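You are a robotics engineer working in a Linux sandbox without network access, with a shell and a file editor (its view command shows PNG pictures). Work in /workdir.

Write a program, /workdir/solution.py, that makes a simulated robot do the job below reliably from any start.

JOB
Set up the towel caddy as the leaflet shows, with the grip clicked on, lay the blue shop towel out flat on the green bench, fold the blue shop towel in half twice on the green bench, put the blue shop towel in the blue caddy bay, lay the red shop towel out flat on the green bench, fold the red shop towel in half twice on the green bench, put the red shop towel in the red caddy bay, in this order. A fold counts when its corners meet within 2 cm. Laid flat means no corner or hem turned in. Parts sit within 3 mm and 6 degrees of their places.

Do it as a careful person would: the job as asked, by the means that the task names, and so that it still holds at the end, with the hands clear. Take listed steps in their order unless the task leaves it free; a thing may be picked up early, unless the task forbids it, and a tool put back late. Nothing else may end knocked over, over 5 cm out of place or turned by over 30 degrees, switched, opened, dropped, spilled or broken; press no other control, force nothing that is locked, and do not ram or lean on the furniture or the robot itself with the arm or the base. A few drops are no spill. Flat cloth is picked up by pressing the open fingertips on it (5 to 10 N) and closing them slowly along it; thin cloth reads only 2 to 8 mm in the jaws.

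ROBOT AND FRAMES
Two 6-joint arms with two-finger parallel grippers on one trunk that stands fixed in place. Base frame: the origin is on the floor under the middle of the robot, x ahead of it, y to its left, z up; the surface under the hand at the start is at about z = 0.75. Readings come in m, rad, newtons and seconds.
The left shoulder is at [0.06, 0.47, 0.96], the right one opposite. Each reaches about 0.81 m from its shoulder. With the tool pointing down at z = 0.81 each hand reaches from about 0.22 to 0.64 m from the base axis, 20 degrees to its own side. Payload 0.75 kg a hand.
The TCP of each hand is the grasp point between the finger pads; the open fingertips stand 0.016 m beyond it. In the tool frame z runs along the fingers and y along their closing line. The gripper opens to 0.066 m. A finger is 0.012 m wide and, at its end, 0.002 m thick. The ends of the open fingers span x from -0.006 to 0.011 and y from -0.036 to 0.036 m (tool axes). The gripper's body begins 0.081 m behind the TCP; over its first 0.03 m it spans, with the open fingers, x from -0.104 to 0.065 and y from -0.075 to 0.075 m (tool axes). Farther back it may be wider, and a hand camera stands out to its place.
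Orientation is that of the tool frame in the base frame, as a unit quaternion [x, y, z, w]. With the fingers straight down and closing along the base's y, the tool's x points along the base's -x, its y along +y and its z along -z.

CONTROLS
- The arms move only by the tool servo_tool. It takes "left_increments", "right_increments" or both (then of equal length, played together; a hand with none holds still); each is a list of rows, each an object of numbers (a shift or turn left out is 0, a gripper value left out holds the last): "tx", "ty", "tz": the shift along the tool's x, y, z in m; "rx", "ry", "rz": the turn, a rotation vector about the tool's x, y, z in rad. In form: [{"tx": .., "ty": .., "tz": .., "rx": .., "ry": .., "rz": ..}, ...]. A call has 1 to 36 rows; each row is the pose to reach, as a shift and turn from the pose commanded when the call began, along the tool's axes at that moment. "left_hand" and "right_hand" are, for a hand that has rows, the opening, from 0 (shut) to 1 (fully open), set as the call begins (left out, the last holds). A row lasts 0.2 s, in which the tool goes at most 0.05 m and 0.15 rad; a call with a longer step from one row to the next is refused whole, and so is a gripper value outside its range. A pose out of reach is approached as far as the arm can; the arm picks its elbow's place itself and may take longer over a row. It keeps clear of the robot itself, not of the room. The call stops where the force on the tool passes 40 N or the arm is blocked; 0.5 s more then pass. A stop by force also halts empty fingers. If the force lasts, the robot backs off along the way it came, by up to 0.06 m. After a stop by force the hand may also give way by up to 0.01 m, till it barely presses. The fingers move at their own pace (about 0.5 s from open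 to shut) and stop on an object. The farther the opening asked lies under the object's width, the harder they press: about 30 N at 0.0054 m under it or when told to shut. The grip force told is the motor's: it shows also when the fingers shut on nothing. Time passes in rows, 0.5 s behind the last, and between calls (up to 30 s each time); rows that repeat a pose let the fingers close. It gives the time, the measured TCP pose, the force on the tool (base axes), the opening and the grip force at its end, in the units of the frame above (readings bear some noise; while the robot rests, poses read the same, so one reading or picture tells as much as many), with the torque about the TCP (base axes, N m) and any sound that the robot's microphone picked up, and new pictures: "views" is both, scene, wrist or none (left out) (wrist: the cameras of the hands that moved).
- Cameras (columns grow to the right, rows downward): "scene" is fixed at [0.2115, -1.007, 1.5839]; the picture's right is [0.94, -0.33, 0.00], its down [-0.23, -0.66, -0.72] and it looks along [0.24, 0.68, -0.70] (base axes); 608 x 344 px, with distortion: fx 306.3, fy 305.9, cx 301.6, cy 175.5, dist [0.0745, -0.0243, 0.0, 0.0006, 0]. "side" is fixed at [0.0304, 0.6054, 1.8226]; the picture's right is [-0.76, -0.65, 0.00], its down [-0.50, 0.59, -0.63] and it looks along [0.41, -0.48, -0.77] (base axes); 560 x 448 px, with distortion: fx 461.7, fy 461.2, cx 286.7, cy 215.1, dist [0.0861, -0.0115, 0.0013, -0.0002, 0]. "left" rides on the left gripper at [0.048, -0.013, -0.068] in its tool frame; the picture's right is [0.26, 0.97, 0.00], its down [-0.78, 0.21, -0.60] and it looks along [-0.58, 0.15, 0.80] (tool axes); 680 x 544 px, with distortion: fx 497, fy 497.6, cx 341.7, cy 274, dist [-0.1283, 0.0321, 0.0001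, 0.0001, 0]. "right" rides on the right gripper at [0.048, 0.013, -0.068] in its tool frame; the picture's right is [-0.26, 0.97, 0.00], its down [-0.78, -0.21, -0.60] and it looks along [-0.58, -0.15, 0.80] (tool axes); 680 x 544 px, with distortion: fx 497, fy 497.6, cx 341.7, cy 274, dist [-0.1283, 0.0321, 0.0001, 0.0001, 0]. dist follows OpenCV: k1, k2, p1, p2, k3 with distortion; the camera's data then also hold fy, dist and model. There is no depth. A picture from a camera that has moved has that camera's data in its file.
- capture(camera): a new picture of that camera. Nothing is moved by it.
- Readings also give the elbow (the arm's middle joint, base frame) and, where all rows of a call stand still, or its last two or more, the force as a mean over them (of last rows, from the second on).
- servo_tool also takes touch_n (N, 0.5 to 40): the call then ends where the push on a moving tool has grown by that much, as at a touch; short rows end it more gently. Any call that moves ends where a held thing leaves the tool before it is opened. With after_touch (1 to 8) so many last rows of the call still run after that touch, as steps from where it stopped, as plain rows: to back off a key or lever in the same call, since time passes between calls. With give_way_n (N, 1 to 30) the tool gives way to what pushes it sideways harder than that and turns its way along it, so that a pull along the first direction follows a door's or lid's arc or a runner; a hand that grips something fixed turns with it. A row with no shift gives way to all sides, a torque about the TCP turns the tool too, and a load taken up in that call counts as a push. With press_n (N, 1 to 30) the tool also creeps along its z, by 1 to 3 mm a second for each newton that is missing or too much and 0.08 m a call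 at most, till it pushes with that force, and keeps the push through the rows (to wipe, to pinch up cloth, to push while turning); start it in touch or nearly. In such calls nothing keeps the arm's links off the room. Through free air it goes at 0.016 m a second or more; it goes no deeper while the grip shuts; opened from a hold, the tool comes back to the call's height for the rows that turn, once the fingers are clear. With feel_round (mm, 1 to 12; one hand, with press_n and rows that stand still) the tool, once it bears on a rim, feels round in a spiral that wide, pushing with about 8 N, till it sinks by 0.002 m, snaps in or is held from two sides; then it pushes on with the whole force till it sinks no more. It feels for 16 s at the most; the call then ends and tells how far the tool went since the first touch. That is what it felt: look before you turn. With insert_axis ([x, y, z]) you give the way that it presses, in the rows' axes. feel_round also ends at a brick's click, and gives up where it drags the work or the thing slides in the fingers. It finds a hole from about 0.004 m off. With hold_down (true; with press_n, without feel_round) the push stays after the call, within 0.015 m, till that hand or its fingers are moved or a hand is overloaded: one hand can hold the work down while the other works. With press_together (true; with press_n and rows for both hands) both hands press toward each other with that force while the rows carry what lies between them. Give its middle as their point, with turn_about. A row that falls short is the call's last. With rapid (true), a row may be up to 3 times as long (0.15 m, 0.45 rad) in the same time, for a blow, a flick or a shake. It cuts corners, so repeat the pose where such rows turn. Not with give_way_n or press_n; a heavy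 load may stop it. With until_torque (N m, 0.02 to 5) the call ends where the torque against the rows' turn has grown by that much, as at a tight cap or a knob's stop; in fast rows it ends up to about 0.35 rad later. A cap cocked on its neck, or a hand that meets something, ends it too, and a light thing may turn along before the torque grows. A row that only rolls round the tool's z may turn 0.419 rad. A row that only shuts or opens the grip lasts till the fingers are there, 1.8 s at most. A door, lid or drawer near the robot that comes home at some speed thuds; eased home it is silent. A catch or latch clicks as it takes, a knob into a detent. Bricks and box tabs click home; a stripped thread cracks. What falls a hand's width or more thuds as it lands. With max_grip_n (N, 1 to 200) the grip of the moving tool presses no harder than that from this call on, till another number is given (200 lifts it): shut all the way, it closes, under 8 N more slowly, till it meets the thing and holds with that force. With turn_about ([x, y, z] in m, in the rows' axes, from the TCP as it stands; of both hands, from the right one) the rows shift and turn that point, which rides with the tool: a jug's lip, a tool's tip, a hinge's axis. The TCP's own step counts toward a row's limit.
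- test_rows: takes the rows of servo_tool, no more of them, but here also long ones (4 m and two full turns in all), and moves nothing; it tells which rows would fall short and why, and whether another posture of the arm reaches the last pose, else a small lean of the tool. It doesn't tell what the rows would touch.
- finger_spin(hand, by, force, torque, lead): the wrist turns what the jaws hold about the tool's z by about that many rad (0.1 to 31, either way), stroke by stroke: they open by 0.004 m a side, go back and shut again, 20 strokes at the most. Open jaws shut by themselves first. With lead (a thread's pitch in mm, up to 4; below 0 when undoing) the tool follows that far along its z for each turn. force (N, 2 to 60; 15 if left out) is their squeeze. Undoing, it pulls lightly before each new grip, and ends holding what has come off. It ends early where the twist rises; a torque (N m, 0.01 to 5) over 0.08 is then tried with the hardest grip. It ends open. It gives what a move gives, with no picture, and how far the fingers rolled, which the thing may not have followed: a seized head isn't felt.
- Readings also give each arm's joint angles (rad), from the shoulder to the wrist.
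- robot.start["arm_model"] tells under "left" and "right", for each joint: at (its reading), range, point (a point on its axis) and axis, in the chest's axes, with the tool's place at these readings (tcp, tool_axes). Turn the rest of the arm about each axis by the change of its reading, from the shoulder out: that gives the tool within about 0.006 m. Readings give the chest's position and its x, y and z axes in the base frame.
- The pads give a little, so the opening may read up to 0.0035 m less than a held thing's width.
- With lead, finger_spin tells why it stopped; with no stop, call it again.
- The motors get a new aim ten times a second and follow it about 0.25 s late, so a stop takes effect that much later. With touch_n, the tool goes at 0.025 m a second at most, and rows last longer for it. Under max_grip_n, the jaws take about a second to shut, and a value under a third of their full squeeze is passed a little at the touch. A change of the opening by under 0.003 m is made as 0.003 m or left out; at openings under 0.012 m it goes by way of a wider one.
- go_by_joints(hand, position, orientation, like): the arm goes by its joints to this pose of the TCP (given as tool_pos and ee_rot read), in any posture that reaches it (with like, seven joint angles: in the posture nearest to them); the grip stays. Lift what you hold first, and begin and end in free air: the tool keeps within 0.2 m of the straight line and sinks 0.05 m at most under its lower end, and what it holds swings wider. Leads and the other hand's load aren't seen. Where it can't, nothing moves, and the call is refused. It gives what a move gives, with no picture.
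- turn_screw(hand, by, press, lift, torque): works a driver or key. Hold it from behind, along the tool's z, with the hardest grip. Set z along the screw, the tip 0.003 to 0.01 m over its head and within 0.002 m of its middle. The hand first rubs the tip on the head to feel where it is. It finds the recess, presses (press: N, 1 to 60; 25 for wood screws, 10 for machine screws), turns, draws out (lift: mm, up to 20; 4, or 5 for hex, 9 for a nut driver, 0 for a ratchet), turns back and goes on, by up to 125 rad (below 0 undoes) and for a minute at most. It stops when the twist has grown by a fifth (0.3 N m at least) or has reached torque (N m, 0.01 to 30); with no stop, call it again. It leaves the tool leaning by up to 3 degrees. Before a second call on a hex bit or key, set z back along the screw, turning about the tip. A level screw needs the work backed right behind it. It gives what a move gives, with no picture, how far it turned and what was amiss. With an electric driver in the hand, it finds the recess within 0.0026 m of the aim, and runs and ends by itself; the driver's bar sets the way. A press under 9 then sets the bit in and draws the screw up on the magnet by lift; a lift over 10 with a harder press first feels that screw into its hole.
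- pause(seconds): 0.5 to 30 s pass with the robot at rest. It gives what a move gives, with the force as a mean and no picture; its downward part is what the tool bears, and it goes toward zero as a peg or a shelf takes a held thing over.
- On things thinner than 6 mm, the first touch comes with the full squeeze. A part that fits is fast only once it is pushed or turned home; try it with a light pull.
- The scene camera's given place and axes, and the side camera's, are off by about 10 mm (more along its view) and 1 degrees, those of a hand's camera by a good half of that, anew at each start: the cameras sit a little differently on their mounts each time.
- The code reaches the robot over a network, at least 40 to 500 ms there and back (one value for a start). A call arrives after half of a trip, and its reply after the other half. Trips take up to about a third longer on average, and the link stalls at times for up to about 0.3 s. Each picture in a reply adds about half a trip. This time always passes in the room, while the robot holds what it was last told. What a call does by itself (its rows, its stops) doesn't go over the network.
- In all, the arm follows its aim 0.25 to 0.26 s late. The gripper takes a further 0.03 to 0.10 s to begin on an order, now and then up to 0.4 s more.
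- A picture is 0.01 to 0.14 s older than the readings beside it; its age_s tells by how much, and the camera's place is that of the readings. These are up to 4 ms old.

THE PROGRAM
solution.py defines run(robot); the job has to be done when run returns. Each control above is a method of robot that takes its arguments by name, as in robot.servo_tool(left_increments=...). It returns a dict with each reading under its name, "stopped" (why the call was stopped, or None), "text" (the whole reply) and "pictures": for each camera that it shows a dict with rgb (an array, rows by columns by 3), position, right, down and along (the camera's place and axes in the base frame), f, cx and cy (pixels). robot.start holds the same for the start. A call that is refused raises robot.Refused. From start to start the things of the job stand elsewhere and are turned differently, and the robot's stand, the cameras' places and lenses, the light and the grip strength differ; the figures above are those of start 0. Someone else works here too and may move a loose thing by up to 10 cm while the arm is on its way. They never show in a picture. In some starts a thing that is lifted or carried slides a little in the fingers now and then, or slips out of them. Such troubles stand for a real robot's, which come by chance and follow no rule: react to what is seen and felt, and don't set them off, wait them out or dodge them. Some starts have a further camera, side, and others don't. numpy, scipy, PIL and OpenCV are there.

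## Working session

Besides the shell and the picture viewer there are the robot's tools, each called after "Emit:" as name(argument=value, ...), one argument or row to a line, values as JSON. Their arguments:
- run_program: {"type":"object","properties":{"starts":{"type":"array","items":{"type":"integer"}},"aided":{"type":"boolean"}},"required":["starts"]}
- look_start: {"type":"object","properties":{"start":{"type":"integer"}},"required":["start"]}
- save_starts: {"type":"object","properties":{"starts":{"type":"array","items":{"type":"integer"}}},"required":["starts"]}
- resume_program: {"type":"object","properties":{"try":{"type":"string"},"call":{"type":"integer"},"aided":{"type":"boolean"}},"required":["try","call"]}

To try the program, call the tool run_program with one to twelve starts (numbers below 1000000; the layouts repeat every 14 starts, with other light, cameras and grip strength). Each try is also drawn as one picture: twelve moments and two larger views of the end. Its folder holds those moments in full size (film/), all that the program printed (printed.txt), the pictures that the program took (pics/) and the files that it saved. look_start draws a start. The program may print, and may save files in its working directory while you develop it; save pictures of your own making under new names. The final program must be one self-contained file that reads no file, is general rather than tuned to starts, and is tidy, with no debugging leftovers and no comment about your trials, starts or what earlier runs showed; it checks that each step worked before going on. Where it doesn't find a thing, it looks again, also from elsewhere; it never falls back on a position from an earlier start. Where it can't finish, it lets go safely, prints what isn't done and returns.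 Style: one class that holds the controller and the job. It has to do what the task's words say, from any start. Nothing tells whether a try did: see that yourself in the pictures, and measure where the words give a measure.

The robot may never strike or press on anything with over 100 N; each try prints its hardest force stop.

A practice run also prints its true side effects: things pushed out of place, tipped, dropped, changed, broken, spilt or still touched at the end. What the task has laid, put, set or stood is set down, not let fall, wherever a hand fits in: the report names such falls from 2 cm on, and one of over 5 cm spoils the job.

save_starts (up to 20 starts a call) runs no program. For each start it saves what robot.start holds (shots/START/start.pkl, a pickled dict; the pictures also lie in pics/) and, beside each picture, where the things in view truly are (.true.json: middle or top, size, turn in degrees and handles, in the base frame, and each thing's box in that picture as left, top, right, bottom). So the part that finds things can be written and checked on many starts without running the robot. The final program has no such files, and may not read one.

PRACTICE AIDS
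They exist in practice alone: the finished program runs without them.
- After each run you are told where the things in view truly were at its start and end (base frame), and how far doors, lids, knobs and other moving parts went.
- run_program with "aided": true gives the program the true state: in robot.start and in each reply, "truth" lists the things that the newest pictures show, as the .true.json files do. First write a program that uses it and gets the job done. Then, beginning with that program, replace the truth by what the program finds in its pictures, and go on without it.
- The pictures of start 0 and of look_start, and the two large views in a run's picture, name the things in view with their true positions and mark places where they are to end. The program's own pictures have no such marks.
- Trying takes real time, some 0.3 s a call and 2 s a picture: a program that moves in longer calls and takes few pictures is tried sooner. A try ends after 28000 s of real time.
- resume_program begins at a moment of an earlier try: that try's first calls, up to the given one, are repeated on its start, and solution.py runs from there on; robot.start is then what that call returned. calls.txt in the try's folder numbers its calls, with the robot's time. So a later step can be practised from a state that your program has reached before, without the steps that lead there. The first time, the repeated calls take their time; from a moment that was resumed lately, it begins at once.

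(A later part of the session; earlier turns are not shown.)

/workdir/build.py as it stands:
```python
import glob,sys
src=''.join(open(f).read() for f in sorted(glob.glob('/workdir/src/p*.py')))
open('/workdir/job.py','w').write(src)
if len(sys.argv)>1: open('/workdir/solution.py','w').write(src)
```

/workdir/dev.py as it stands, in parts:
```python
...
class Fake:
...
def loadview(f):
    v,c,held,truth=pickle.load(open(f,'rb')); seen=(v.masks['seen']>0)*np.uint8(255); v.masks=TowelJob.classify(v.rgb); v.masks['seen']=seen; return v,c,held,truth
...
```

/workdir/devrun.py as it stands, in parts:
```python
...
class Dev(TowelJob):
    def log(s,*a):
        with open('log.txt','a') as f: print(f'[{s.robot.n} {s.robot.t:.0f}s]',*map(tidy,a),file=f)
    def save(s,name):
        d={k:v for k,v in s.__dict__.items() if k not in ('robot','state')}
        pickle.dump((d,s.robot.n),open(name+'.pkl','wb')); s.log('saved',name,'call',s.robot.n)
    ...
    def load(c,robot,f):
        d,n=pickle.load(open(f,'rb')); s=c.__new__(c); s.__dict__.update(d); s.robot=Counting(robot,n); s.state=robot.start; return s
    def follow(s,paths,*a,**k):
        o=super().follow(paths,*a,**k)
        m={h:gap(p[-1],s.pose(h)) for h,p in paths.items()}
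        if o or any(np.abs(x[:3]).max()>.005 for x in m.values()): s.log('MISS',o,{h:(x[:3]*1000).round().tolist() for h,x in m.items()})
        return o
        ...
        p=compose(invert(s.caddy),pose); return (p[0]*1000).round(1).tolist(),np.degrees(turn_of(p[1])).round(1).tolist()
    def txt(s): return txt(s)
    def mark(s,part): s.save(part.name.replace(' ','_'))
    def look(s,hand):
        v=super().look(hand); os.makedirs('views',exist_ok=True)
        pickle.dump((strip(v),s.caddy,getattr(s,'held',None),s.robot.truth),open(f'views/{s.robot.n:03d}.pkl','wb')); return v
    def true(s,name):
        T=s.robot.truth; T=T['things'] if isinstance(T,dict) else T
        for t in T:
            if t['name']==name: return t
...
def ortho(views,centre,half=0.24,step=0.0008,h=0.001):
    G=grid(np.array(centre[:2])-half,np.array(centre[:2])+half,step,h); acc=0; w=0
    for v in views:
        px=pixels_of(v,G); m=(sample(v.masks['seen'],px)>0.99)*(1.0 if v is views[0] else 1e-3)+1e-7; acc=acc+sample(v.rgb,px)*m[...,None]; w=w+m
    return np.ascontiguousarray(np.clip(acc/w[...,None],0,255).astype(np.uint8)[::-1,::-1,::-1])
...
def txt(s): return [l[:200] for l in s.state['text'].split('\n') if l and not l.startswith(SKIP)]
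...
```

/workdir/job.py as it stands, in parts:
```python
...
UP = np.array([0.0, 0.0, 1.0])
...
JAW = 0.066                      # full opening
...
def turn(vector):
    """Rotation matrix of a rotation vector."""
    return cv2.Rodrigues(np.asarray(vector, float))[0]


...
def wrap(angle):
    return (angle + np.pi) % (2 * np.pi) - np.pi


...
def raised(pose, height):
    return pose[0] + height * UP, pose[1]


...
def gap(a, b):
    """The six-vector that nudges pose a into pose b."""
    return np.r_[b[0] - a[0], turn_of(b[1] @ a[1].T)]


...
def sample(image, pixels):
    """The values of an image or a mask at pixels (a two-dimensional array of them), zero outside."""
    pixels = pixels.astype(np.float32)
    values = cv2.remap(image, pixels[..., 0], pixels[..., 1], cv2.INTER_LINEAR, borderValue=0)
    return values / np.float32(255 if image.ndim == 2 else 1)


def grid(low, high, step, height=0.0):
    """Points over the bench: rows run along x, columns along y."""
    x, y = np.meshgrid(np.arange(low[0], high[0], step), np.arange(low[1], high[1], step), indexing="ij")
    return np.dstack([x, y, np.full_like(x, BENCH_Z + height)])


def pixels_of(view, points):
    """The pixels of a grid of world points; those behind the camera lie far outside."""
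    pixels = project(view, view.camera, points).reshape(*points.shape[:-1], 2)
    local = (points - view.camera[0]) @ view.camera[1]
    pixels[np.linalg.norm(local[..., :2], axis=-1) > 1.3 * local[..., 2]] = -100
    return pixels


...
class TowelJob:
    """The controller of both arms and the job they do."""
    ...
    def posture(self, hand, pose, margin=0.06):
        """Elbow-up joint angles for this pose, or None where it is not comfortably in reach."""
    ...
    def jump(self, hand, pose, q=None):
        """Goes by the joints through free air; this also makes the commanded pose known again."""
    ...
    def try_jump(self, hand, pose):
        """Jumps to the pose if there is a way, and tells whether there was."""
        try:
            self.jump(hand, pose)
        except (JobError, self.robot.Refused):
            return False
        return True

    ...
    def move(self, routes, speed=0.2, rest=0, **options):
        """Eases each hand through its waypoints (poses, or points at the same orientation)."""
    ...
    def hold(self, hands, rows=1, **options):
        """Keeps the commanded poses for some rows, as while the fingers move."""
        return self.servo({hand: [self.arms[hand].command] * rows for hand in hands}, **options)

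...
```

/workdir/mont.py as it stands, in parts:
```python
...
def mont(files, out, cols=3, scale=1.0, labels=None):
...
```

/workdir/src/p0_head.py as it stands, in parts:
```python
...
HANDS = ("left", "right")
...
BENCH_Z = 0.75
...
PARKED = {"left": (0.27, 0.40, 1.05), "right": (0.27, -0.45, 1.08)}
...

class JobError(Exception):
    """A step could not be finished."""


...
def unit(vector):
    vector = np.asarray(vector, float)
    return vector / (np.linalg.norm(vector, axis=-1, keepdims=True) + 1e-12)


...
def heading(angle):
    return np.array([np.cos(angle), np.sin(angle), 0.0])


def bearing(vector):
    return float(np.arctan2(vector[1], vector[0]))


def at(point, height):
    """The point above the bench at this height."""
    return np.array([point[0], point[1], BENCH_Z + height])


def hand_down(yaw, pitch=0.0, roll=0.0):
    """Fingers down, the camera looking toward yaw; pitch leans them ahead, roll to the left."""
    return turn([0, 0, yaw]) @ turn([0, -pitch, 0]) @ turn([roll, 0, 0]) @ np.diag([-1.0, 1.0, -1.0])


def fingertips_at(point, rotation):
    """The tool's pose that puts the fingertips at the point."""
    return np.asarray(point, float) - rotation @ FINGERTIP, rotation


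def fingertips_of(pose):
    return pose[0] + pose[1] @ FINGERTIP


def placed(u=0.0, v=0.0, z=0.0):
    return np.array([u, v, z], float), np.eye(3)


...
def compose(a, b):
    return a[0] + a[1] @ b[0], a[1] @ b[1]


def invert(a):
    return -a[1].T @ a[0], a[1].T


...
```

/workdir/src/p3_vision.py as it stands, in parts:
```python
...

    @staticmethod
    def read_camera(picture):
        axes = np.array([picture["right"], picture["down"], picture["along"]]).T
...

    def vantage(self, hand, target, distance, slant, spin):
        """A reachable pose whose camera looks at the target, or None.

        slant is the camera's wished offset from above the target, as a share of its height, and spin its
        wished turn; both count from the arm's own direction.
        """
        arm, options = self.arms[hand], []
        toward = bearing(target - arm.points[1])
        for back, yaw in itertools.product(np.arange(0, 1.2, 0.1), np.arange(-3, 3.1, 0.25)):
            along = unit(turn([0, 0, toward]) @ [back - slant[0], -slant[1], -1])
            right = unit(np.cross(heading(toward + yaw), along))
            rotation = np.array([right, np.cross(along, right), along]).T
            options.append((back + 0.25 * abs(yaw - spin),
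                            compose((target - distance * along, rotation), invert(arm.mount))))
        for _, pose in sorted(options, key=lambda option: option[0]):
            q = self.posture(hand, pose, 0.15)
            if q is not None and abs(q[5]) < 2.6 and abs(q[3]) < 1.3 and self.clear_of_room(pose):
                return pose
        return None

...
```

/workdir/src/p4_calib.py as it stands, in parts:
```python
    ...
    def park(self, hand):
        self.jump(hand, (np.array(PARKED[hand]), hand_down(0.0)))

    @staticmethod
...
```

View /workdir/v/a.png

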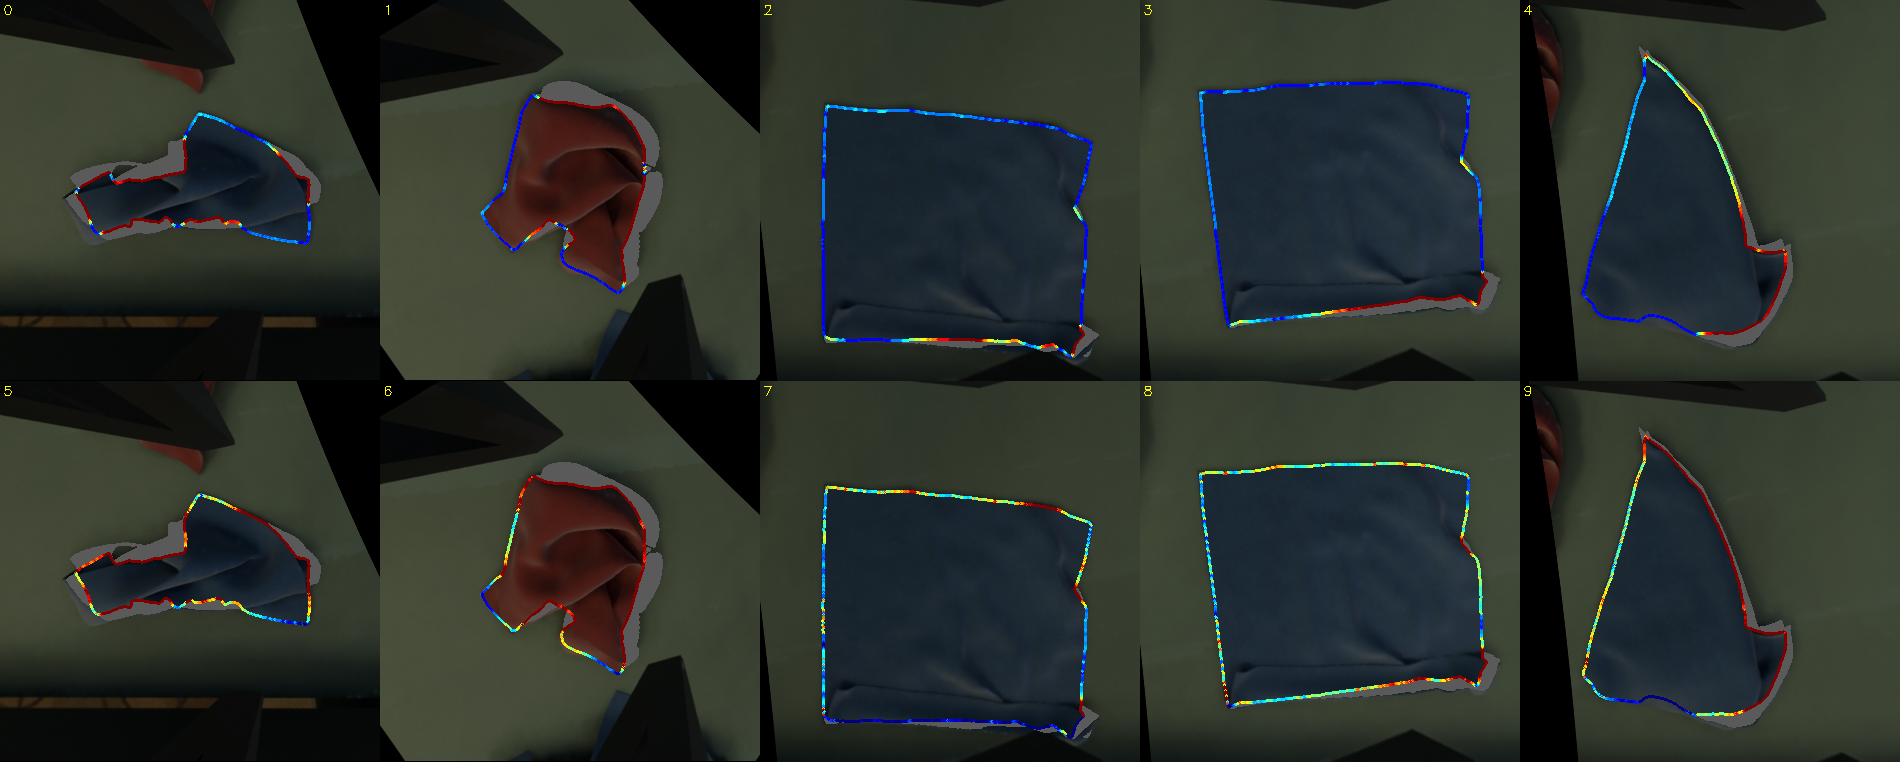

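```bash
cd /workdir && python3 - <<'E'
s=open('src/p3_vision.py').read()
a=s.index('    def vantage('); b=s.index('    @staticmethod\n    def trace')
s=s[:a]+'''    def vantage(self, hand, target, distance, slant):
        """A reachable pose whose camera looks at the target, or None.

        slant is the camera's wished offset from above the target, as a share of its height.
        """
        arm = self.arms[hand]
        toward = heading(bearing(target - arm.points[1]))
        for back in np.arange(0, 1.5, 0.1):
            along, options = unit(back * toward - [*slant, 1]), []
            for spin in np.arange(-3, 3.1, 0.3):
                right = unit(np.cross(heading(spin), along))
                rotation = np.array([right, np.cross(along, right), along]).T
                pose = compose((target - distance * along, rotation), invert(arm.mount))
                q = self.posture(hand, pose, 0.15) if self.clear_of_room(pose) and pose[0][0] > 0.2 else None
                if q is not None and abs(q[5]) < 2.6 and abs(q[3]) < 1.3:
                    options.append((abs(q[3]) + 0.3 * abs(q[5]), pose))
            if options:
                return min(options, key=lambda option: option[0])[1]
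        return None

    @staticmethod
    def clear_of_room(pose):
        """Whether the gripper's body and camera keep off the bench, the leaflet and the side table."""
        x, y, z = np.vstack([body_of(pose), fingertips_of(pose)]).T
        return not ((z[:8] < BENCH_Z + 0.012).any() or (x > 0.8).any() or (y < -0.63).any()
                    or ((x > 0.64 + 0.45 * (z - BENCH_Z)) & (y < -0.15) & (z < 1.04)).any())

'''+s[b:]
open('src/p3_vision.py','w').write(s)
s=open('src/p0_head.py').read()
s=s.replace('''def placed(u=0.0''','''def fingertips_over(point, rotation, height=0.0):
    """The tool's pose with the fingertips over the point and their lowest corner at this height."""
    return fingertips_at(at(point, height + 0.005 * abs(rotation[2, 0])), rotation)


def body_of(pose):
    """The corners of a box round the gripper's body."""
    return pose[0] + np.array(list(itertools.product((-0.105, 0.07), (-0.075, 0.075), (-0.081, -0.14)))) @ pose[1].T


def placed(u=0.0''')
s=s.replace('''

class JobError''','''
# The towels: their side, and the middle of the place where they are laid out and folded.
SIDE = 0.278
WORK = np.array([0.415, -0.015, BENCH_Z])
TOWEL_PLACES = [(0.40, 0.25), WORK[:2], (0.62, 0.05), (0.62, 0.38), (0.28, 0.42), (0.40, -0.38)]
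TOWEL_VIEWS = [("right", (0.3, -0.45)), ("left", (0.3, 0.45)), ("left", (-0.5, 0.0))]
INSET = 0.016                    # from a towel's side to the hand on its hem

# The way of a hem that is lifted and laid away from the robot (x, height), and the arc of a fold
# (both as shares of its length).
LIFT = [(0.33, 0.22), (0.27, 0.31), (0.235, 0.30)]
LAY = [(0.235, 0.27), (0.285, 0.25), (0.345, 0.22), (0.405, 0.16), (0.46, 0.085), (0.50, 0.035), (0.54, 0.006)]
ARC = [(0.1, 0.11), (0.3, 0.29), (0.5, 0.40), (0.7, 0.31), (0.87, 0.16), (0.97, 0.05), (1.0, 0.0)]


class JobError''')
open('src/p0_head.py','w').write(s)
s=open('src/p4_calib.py').read()
s=s.replace('''        self.jump(hand, (np.array(PARKED[hand]), hand_down(0.0)))
''','''        if np.linalg.norm(self.pose(hand)[0] - PARKED[hand]) > 0.02:
            self.jump(hand, (np.array(PARKED[hand]), hand_down(0.0)))
''')
open('src/p4_calib.py','w').write(s)
E
cat > src/p6_towel_vision.py <<'E'

    # ---------------------------------------------------------------- seeing a towel

    def views_of(self, place, distance=0.42):
        """Views of a place on the bench from three sides."""
        views = []
        for hand, slant in TOWEL_VIEWS:
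            self.park(HANDS[hand == "left"])
            pose = self.vantage(hand, at(place, 0), distance, slant)
            if pose is not None and self.try_jump(hand, pose):
                views.append(self.look(hand))
        return views

    @staticmethod
    def votes_for(colour, view, points):
        """1 where the view shows cloth at the points, -1 where it shows the ground, else 0."""
        pixels = pixels_of(view, points)
        seen, cloth, green, wood = (sample(view.masks[kind], pixels) for kind in ("seen", colour, "green", "wood"))
        return cv2.GaussianBlur(seen * (cloth - np.maximum(green, wood) * (1 - cloth)), (0, 0), 0.8)

    def outline_towel(self, colour, views, place, height=0.001):
        """The towel's footprint and its outline, anticlockwise in steps of a millimetre. None if there is none.

        A raised edge lies elsewhere in each view, a flat one doesn't; blur is that spread, in mm.
        """
        points = grid(np.subtract(place[:2], 0.3), np.add(place[:2], 0.3), 0.001, height)
        votes = np.array([self.votes_for(colour, view, points) for view in views])
        outer = (votes.max(0) > 0.3) & (points[..., 0] < 0.82) & (points[..., 1] < 0.53)
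        inner = (outer & (votes.min(0) > -0.3)).astype(np.uint8)
        contours = cv2.findContours(cv2.morphologyEx(inner, cv2.MORPH_OPEN, np.ones((3, 3), np.uint8)),
                                    cv2.RETR_EXTERNAL, cv2.CHAIN_APPROX_NONE)[0]
        contour = max(contours, key=cv2.contourArea, default=None)
        if contour is None or cv2.contourArea(contour) < 8000:
            return None
        inner = cv2.drawContours(np.zeros_like(inner), [contour], 0, 1, -1)
        ring = ndimage.gaussian_filter1d(contour[:, 0, ::-1].astype(float), 1.2, axis=0, mode="wrap")
        lengths = np.r_[0, np.cumsum(np.linalg.norm(np.diff(ring, axis=0, append=ring[:1]), axis=1))]
        ring = np.transpose([np.interp(np.arange(lengths[-1] - 0.5), lengths[:-1], x, period=lengths[-1])
                             for x in ring.T])
        outward = unit(np.roll(ring, -4, 0) - np.roll(ring, 4, 0))[:, ::-1] * [1, -1]
        blur = np.cumprod([ndimage.map_coordinates(outer.astype(np.float32), (ring + k * outward).T, order=1)
                           for k in range(1, 12)], 0).sum(0)
        outline = at(points[0, 0], 0) + 0.001 * np.c_[ring + 0.5 * outward, np.zeros(len(ring))]
        return SimpleNamespace(colour=colour, points=points, inner=inner > 0, outer=outer, outline=outline, blur=blur,
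                               area=inner.sum() * 1e-6, centre=at(points[inner > 0].mean(0), 0))

    def find_towel(self, colour, guess=None):
        """Looks for the towel, first where it is expected."""
        for place in ([] if guess is None else [guess]) + TOWEL_PLACES:
            for _ in range(3):
                views = self.views_of(place)
                towel = self.outline_towel(colour, views, place) if views else None
                if not towel:
                    break
                if np.linalg.norm(towel.centre[:2] - place[:2]) < 0.06 + max(0.0, 0.05 - towel.area):
                    return self.seen(towel, views)
                place = towel.centre
        raise JobError(f"the {colour} towel is not to be seen")

    def unmoved(self, towel, view, point):
        """Whether the view shows the towel round this point as it was mapped."""
        near = np.linalg.norm(towel.points[..., :2] - point[:2], axis=2) < 0.045
        votes = self.votes_for(towel.colour, view, towel.points)
        cloth = votes[near & ndimage.binary_erosion(towel.inner, iterations=4)]
        ground = votes[near & ~ndimage.binary_dilation(towel.outer, iterations=4)]
        self.log("unmoved", len(cloth), (cloth < -0.5).mean(), len(ground), (ground > 0.5).mean() if len(ground) else 0)
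        return (cloth < -0.5).sum() <= 0.12 * len(cloth) and (ground > 0.5).sum() <= 0.35 * len(ground)

    @staticmethod
    def corners_of(towel):
        """The outline's corners, each with its two legs and with how unlike a flat corner of the cloth it is."""
        def shifted(steps):
            return np.roll(towel.outline, -steps, 0)

        ahead, behind = unit(shifted(22) - shifted(5)), unit(shifted(-22) - shifted(-5))
        sine = np.cross(ahead, behind)[:, 2]
        angle = np.arctan2(sine, (ahead * behind).sum(1)) % (2 * np.pi)
        tips = shifted(5) + ahead * (np.cross(shifted(-5) - shifted(5), behind)[:, 2] / np.maximum(sine, 0.3))[:, None]
        blunt = np.linalg.norm(tips - towel.outline, axis=1)
        tip_blur, leg_blur = (ndimage.uniform_filter1d(towel.blur, size, mode="wrap") for size in (13, 45))
        doubt = np.abs(angle - np.pi / 2) / 0.45 + np.maximum(blunt - 0.002, 0) / 0.003 + tip_blur / 4 + leg_blur / 4
        best = np.flatnonzero(doubt == ndimage.minimum_filter1d(doubt, 61, mode="wrap"))
        return sorted((SimpleNamespace(index=k, point=towel.outline[k], ahead=ahead[k], behind=behind[k], doubt=doubt[k])
                       for k in best), key=lambda corner: corner.doubt)

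    @staticmethod
    def quad_of(towel):
        """The towel as a four-sided figure: its corners anticlockwise, and each side's length and blur."""
        angle = np.radians(cv2.minAreaRect(towel.outline[:, :2].astype(np.float32))[2])
        tips = [int(np.argmax(towel.outline @ heading(angle + (k + 0.5) * np.pi / 2))) for k in range(4)]
        corners = towel.outline[tips]
        blurs = [np.roll(towel.blur, -start)[:(end - start) % len(towel.blur) + 1].mean()
                 for start, end in zip(tips, np.roll(tips, -1))]
        return SimpleNamespace(corners=corners, blurs=np.array(blurs),
                               sides=np.linalg.norm(np.roll(corners, -1, 0) - corners, axis=1))
E
python3 build.py
python3 - <<'E'
s=open('/workdir/devrun.py').read()
s=s.replace("    def txt(s): return txt(s)\n","""    def txt(s): return txt(s)
    def seen(s,towel,views):
        t=s.robot.truth and s.true(towel.colour+' shop towel'); q=s.quad_of(towel)
        s.log('SEEN',towel.colour,'area',towel.area/SIDE**2,'sides',(q.sides*1000).round().astype(int),'blur',q.blurs.round(1),'doubt',[round(c.doubt,1) for c in s.corners_of(towel)[:5]],
              'TRUE',t and ((np.array(t['own_corners'])*1000-[0,0,750]).round().astype(int),t['lies_open']))
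        cv2.imwrite(f'o_{s.robot.n:03d}.png',draw_towel(s,towel,views,t)); return towel
""")
s+='''
def draw_towel(s,towel,views,t=None,half=.2):
    c=towel.centre; step=half/200; im=ortho(views[::-1],c,half,step); im=np.clip(im*1.25,0,255).astype(np.uint8)
    uv=lambda p:(int(round((c[1]+half-p[1])/step-1)),int(round((c[0]+half-p[0])/step-1)))
    cols=cv2.applyColorMap(np.clip(towel.blur/7*255,0,255).astype(np.uint8)[:,None],cv2.COLORMAP_JET)[:,0]
    for p,q in list(zip(towel.outline,cols))[::5]: cv2.circle(im,uv(p),0,q.tolist(),-1)
    for k in s.corners_of(towel)[:5]:
        if k.doubt<5: u=uv(k.point); cv2.putText(im,f'{k.doubt:.1f}',(u[0]+4,u[1]+14),0,.4,(255,255,255))
    for k,p in enumerate(t['own_corners'] if t else []):
        u=uv(p); cv2.circle(im,u,3,(0,255,255),1); cv2.putText(im,str(k),(u[0]+5,u[1]-3),0,0.35,(0,255,255))
    cv2.putText(im,f'{c[0]:.2f},{c[1]:.2f}'+(f' {t["lies_open"]}' if t else ''),(5,392),0,.4,(255,255,255))
    return im
'''
open('/workdir/devrun.py','w').write(s)
E
cat > t16.py <<'E'
from dev import *
from devrun import draw_towel
s=TowelJob(Fake(0)); S=[]
F=sorted(glob.glob('runs/031_start0/views/*.pkl')); S+=[(F[:3],'blue',(.3,.23)),(F[4:7],'red',(.5,.27))]
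F=sorted(glob.glob('runs/032_start0/views/*.pkl')); S+=[(F[:3],'blue',(.38,0)),(F[3:6],'blue',(.38,0)),(F[-3:],'blue',(.4,.05))]
ims=[]
for F,col,cen in S:
    V=[loadview(f)[0] for f in F]; t0=time.time(); T=s.outline_towel(col,V,cen); q=s.quad_of(T)
    o=T.outline; print(time.time()-t0,np.cross(o,np.roll(o,-1,0))[:,2].sum()/2,T.area,q.sides*1000,q.blurs)
    ims.append(draw_towel(s,T,V))
mont(ims,'v/a.png',5,1)
for c in ((.415,-.015),(.3,.23),(.5,.26),(.4,-.38),(.62,.38),(.62,.05)):
    t0=time.time(); print(c,[ (lambda P: P is not None and (lambda d:(d[:2]/d[2]*100).round())(compose(P,s.arms[h].mount)[0]-at(c,0)))(s.vantage(h,at(c,0),.42,sl)) for h,sl in TOWEL_VIEWS],time.time()-t0)
E
python3 t16.py
```

```text
0.16835594177246094 0.016273905389707546 0.01626 [213.7303  63.7205 230.879   45.2398] [5.8794 4.2899 6.4943 6.6053]
0.15034914016723633 0.0199124433467274 0.019888 [156.7569 149.0391 122.1882 130.2785] [2.7665 9.4265 9.8168 0.4167]
0.1432187557220459 0.05878112494690881 0.058776999999999996 [248.4917 213.6282 266.0923 230.2274] [3.2736 1.8037 0.8596 0.4399]
0.12935853004455566 0.05912892684735798 0.059126 [233.7641 250.6064 210.4628 266.4383] [0.604  5.8873 2.2248 0.284 ]
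0.15158796310424805 0.03217535876034627 0.032153999999999995 [176.0149  77.6112 239.6452 247.447 ] [2.9913 7.5419 4.8636 0.9717]
(0.415, -0.015) [array([ 30., -45.]), array([30., 45.]), array([-50.,  -0.])] 0.03559064865112305
(0.3, 0.23) [array([ 30., -45.]), array([30., 45.]), False] 0.046921730041503906
(0.5, 0.26) [array([ 15., -71.]), array([30., 45.]), array([-50.,   0.])] 0.03646039962768555
(0.4, -0.38) [array([ 30., -45.]), array([15., 82.]), array([-72.,  56.])] 0.029390573501586914
(0.62, 0.38) [array([ -36., -145.]), array([10., 48.]), array([-50.,   0.])] 0.062218666076660156
(0.62, 0.05) [array([  8., -65.]), array([14., 57.]), array([-50.,   0.])] 0.028522253036499023
```

View /workdir/v/a.png

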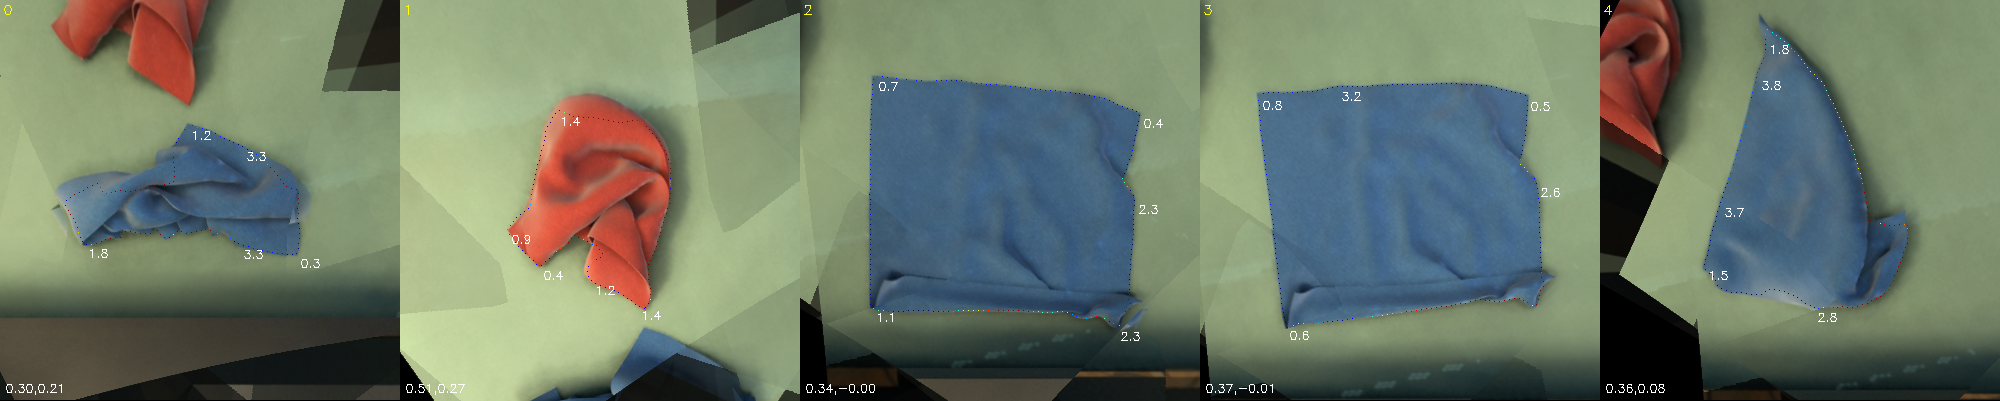

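```bash
cd /workdir && python3 - <<'E'
s=open('src/p3_vision.py').read()
s=s.replace('''        toward = heading(bearing(target - arm.points[1]))
        for back in np.arange(0, 1.5, 0.1):
            along, options = unit(back * toward - [*slant, 1]), []
''','''        wished, easy = -unit([*slant, 1]), unit(target - at((0.34, 0.6 * arm.points[1][1]), 0.3))
        for share in np.linspace(0, 1, 11):
            along, options = unit(wished + share * (easy - wished)), []
''')
open('src/p3_vision.py','w').write(s)
E
cat > src/p7_towel.py <<'E'

    # -------------------------------------------------------------- handling a towel

    def can_work(self, hand, pose):
        """Whether the hand can be at this pose near the bench, clear of the room and of the robot's body."""
        return self.clear_of_room(pose) and body_of(pose)[:, 0].min() > 0.165 and self.posture(hand, pose) is not None

    def holds_cloth(self, hand):
        return 0.0009 < self.width(hand) < 0.02

    def approach(self, towel, poses, opening):
        """Brings the hands over their poses, by way of a look. Tells whether the towel is still as it was."""
        middle = np.mean([pose[0] for pose in poses.values()], 0)
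        for hand in HANDS:
            if hand not in poses:
                self.park(hand)
        for hand, pose in poses.items():
            self.jump(hand, (pose[0] + 0.09 * UP + 0.03 * unit(pose[0] - middle), pose[1]))
        self.move({hand: raised(pose, 0.07) for hand, pose in poses.items()}, grip=dict.fromkeys(poses, opening))
        return all(self.unmoved(towel, self.look(hand), fingertips_of(pose)) for hand, pose in poses.items())

    def touch_down(self, poses, force):
        """Lowers the fingertips onto the cloth at the poses and presses them on it."""
        self.move({hand: raised(pose, 0.025) for hand, pose in poses.items()})
        push = np.outer([0, 0, 0, 0.4, 0.8, 1], -force * UP)
        self.follow({hand: [raised(pose, z) for z in (0.016, 0.007, 0.002, 0, 0, 0)] for hand, pose in poses.items()},
                    forces=dict.fromkeys(poses, push))

    def let_go(self, hands, opening=0.45):
        """Opens the hands and lifts them off the cloth."""
        self.follow({hand: [self.arms[hand].goal] * 3 for hand in hands}, grip=dict.fromkeys(hands, opening))
        self.move({hand: self.pose(hand)[0] + 0.09 * UP for hand in hands}, speed=0.15)
        self.hold(hands, grip=dict.fromkeys(hands, 1.0))

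    def slide_towel(self, towel, point, goal, angle):
        """Slides the towel under two fingertips so that it turns by the angle and its point comes to the goal."""
        depth = ndimage.distance_transform_edt(towel.inner)
        deep = towel.points[depth > 0.6 * depth.max()]
        middle = at(deep[np.argmin(np.linalg.norm(deep - towel.centre, axis=1))], 0)
        axis = bearing(np.linalg.eigh(np.cov(towel.points[towel.inner][:, :2].T))[1][:, 1])
        end, options = goal + turn(angle * UP) @ (middle - point), []
        for hand, yaw in itertools.product(HANDS, axis + np.arange(8) * np.pi / 4):
            path = [fingertips_over(middle + share * (end - middle), hand_down(yaw + share * angle), 0.002)
                    for share in np.linspace(0, 1, 13)]
            steps = len(list(itertools.takewhile(lambda pose: self.can_work(hand, pose), path)))
            rolls = np.array([self.posture(hand, pose)[5] for pose in path[:steps]])
            steps = min([steps, *(np.flatnonzero(np.abs(np.diff(rolls)) > 1) + 1)])
            if steps > 1:
                options.append((steps - 0.9 * np.cos(yaw - axis) ** 2 - 0.1 * np.abs(rolls).max(), hand, path[:steps]))
        if not options:
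            return False
        _, hand, path = max(options, key=lambda option: option[0])
        if self.approach(towel, {hand: path[0]}, 1.0):
            self.move({hand: raised(path[0], 0.03)})
            for level in (0.018, 0.012, 0.006, 0.0):
                self.follow({hand: [raised(path[0], level)] * 2}, forces={hand: -2 * UP})
                height = self.pose(hand)[0][2] - path[0][0][2]
                if height > level + 0.001:
                    break
            self.log("slide", hand, len(path), np.degrees(angle), level, height)
            self.move({hand: [raised(pose, max(level, height - 0.001)) for pose in path]}, speed=0.1, rest=1,
                      forces={hand: -3 * UP})
            self.move({hand: self.pose(hand)[0] + 0.09 * UP})
        return True

    @staticmethod
    def hem_pose(grip, inside, height=0.0, tilt=0.0):
        """The tool's pose with its fingertips this far inside the hem; tilt points them inward."""
        rotation = turn(tilt * np.cross(grip.inward, UP)) @ hand_down(bearing(grip.along), grip.pitch)
        return fingertips_over(grip.point + inside * grip.inward, rotation, height)

    def plan_grips(self, hems):
        """Grips on hems, given for each hand as a point, the way along it and the way into the cloth. None if
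        the hands cannot be there together."""
        for pitch in (0.2, 0.35, 0.5, 0.62):
            grips = {hand: SimpleNamespace(point=point, along=along, inward=inward, pitch=pitch)
                     for hand, (point, along, inward) in hems.items()}
            poses = [self.hem_pose(grip, 0.012) for grip in grips.values()]
            ways = np.array([heading(angle) for angle in np.arange(0, np.pi, 0.2)]).T
            apart = len(poses) == 1 or ((body_of(poses[0]) @ ways).min(0) - (body_of(poses[1]) @ ways).max(0)).max() > 0.01
            if apart and all(map(self.can_work, grips, poses)):
                return grips
        return None

    def pinch(self, towel, grips):
        """Pinches up the top ply at each grip. Returns the hands that hold it."""
        poses = {hand: self.hem_pose(grip, 0.012) for hand, grip in grips.items()}
        if not self.approach(towel, poses, 0.032 / JAW):
            return []
        self.touch_down(poses, 6)
        self.hold(list(grips), 2, grip=dict.fromkeys(grips, 0.0), max_grip_n=30)
        self.log("pinched", [(gap(poses[hand], self.pose(hand))[:3] * 1000, self.width(hand)) for hand in grips])
        return list(filter(self.holds_cloth, grips))

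    def scoop(self, towel, grips, bite, tilt):
        """Takes all plies at each grip: the inner finger stands on them while the outer one sweeps in from
        the bench. Tells whether every hand holds them."""
        def poses(width):
            return {hand: self.hem_pose(grip, bite - width / 2, width / 2 * np.sin(tilt), tilt)
                    for hand, grip in grips.items()}

        if not self.approach(towel, poses(bite + 0.008), (bite + 0.008) / JAW):
            return False
        self.touch_down(poses(bite + 0.008), 4)
        for width in np.linspace(bite + 0.008, 0.006, 5)[1:]:
            self.follow({hand: [pose] for hand, pose in poses(width).items()}, forces=dict.fromkeys(grips, -4 * UP),
                        grip=dict.fromkeys(grips, width / JAW * (width > 0.007)), max_grip_n=30)
        self.hold(list(grips), 2)
        self.log("scooped", [(gap(poses(0.006)[hand], self.pose(hand))[:3] * 1000, self.width(hand)) for hand in grips])
        return all(map(self.holds_cloth, grips))

    def carry(self, routes, speed):
        """Moves held cloth; after a stop it goes on to the routes' ends. Tells whether every hand still holds it."""
        if self.move(routes, speed):
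            self.move({hand: route[-1] for hand, route in routes.items()}, speed)
        return all(map(self.holds_cloth, routes))

    def choose_corners(self, towel, noise):
        """The two corners, left and right, that most likely end one hem; or else the best single corner."""
        corners, pairs = self.corners_of(towel)[:6], []
        for corner in corners:
            corner.doubt += noise()
        for left, right in itertools.permutations(corners, 2):
            between = np.roll(towel.blur, -right.index)[:(left.index - right.index) % len(towel.blur)]
            span = np.linalg.norm(left.point - right.point)
            if 0.11 < span < SIDE + 0.012 and len(between) < 1100 * SIDE and max(left.doubt, right.doubt) < 2.6:
                askew = abs(wrap(bearing(left.point - right.point) - np.pi / 2))
                pairs.append((left.doubt + right.doubt + between.mean() / 3 + 6 * (SIDE - span) + 0.1 * askew, left, right))
        self.log("pairs", [(cost, a.point[:2], b.point[:2]) for cost, a, b in sorted(pairs, key=lambda pair: pair[0])[:3]])
        return min(pairs, key=lambda pair: pair[0])[1:] if pairs else corners[:1]

    @staticmethod
    def hem_at(corner, side, toward=None):
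        """Where to take the hem that runs ahead (side 1) or behind (-1) from a corner."""
        along = corner.ahead if side > 0 else corner.behind
        point = corner.point + INSET * along
        if toward is not None:
            along = heading(bearing(along) + np.clip(wrap(bearing(toward - point) - bearing(along)), -0.3, 0.3))
        return point, along, side * np.cross(UP, along)

    def lay_out(self, hands):
        """Lifts the held corners till the towel hangs, and lays it down away from the robot."""
        spread = (SIDE / 2 - INSET - 0.001) * (len(hands) - 1)

        def way(stops):
            return {hand: [fingertips_over((x, WORK[1] + side * spread), hand_down(-side * np.pi / 2, 0.2),
                                           height * (1 if spread else 1.35)) for x, height in stops]
                    for hand in hands for side in [1 if hand == "left" else -1]}

        lift = way(LIFT)
        self.carry({hand: [raised(self.arms[hand].goal, 0.06)] + lift[hand] for hand in hands}, 0.2)
        self.log("hanging", [self.width(hand) for hand in hands])
        self.hold(hands, 3)
        self.carry(way(LAY), 0.15)

    def is_flat(self, towel):
        quad = self.quad_of(towel)
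        return (np.abs(quad.sides - SIDE + 0.002).max() < 0.013 and towel.area > 0.94 * SIDE ** 2
                and quad.blurs.max() < 3)

    def flatten(self, towel):
        """Takes the towel by two corners and lays it down again till it lies flat. Returns it as it then lies."""
        random, passes, slides = np.random.default_rng(0), 0, 0
        while not self.is_flat(towel):
            if passes == 12:
                raise JobError(f"the {towel.colour} towel does not come flat")
            corners = self.choose_corners(towel, lambda: 0.25 * max(0, passes - 2) * random.normal())
            grips, place = None, towel.centre
            if len(corners) == 2 and slides < 3:
                left, right = corners
                angle = wrap(np.pi / 2 - bearing(left.point - right.point))
                if abs(angle) < 0.6:
                    grips = self.plan_grips({"left": self.hem_at(left, -1, right.point),
                                             "right": self.hem_at(right, 1, left.point)})
                middle = (left.point + right.point) / 2
                depth = ((middle - towel.outline) @ heading(-angle)).max()
                goal = at((np.clip(0.24 + depth, 0.42, 0.52), WORK[1]), 0)
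                if not grips and self.slide_towel(towel, middle, goal, angle):
                    towel = self.find_towel(towel.colour, goal + turn(angle * UP) @ (towel.centre - middle))
                    slides += 1
                    continue
            singles = ({hand: self.hem_at(corner, side)} for corner in self.corners_of(towel) for hand in HANDS
                       for side in (-1, 1))
            grips = grips or next(filter(None, map(self.plan_grips, singles)), None)
            if not grips:
                raise JobError(f"the {towel.colour} towel is out of reach")
            if len(self.pinch(towel, grips)) == len(grips):
                self.lay_out(list(grips))
                place = WORK
            self.let_go(list(grips))
            towel, passes, slides = self.find_towel(towel.colour, place), passes + 1, 0
            self.mark(f"{towel.colour}_pass{passes}")
        return towel

    def square_up(self, towel, length):
        """Slides the towel till a side of about this length faces the robot in the working place.

        Returns it, with its far right, far left, near left and near right corners.
        """
        for _ in range(4):
            quad = self.quad_of(towel)
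            hems = np.roll(quad.corners, -1, 0) - quad.corners
            angles = [wrap(np.pi / 2 - bearing(hems[k] - hems[k - 2])) for k in range(4)]
            first = min(range(4), key=lambda k: abs(angles[k]) + 9 * (abs(quad.sides[k] - length) > 0.06))
            corners, middle = np.roll(quad.corners, -first, 0), quad.corners.mean(0)
            if abs(angles[first]) < 0.07 and (np.abs(middle - WORK)[:2] < [0.012, 0.025]).all():
                return towel, corners
            self.slide_towel(towel, middle, WORK, angles[first])
            towel = self.find_towel(towel.colour, WORK)
        return towel, None

    def fold(self, towel, width):
        """Folds the towel, which is this wide, in half toward the robot. Returns it, and whether it came out right."""
        towel, corners = self.square_up(towel, width)
        if corners is None:
            return towel, False
        along = unit(corners[1] - corners[0])
        inward, inset = np.cross(UP, along), min(INSET + 0.009 * (width < SIDE), width / 4)
        grips = self.plan_grips({"left": (corners[1] - inset * along, -along, inward),
                                 "right": (corners[0] + inset * along, along, inward)})
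        if not grips:
            return towel, False
        if self.scoop(towel, grips, 0.028, 0.07):
            across = unit(corners[2] - corners[3])
            goals = {"left": corners[2] - inset * across, "right": corners[3] + inset * across}
            routes = {}
            for hand, grip in grips.items():
                start = at(fingertips_of(self.pose(hand)), 0)
                way = goals[hand] - 0.015 * np.cross(UP, across) - start
                rotation = hand_down(bearing(across * (across @ grip.along)), grip.pitch)
                routes[hand] = [fingertips_over(start + share * way,
                                                turn(0.35 * max(0, 2 * share - 1) * np.cross(UP, inward)) @ rotation,
                                                height * np.linalg.norm(way) + 0.011 * share) for share, height in ARC]
            self.carry(routes, 0.12)
        self.let_go(list(grips))
        towel = self.find_towel(towel.colour, WORK - [SIDE / 4, 0, 0])
        sides = np.sort(self.quad_of(towel).sides)
        return towel, np.abs(sides - [SIDE / 2, SIDE / 2, width, width]).max() < 0.012
E
python3 - <<'E'
s=open('/workdir/devrun.py').read()
s=s.replace("def mark(s,part): s.save(part.name.replace(' ','_'))","def mark(s,part): s.save(getattr(part,'name',part).replace(' ','_'))")
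open('/workdir/devrun.py','w').write(s)
E
python3 build.py; cat > solution.py <<'E'
import sys; sys.path.insert(0,'/workdir')
from devrun import *
@guarded
def run(robot):
    s=Dev.load(robot,'/workdir/runs/026_start0/cal.pkl')
    T=s.find_towel('blue'); T=s.flatten(T)
    T,ok=s.fold(T,SIDE); s.log('fold1',ok); s.mark('fold1')
    T,ok=s.fold(T,SIDE/2); s.log('fold2',ok); s.mark('fold2')
E
```

```text
(no output)
```

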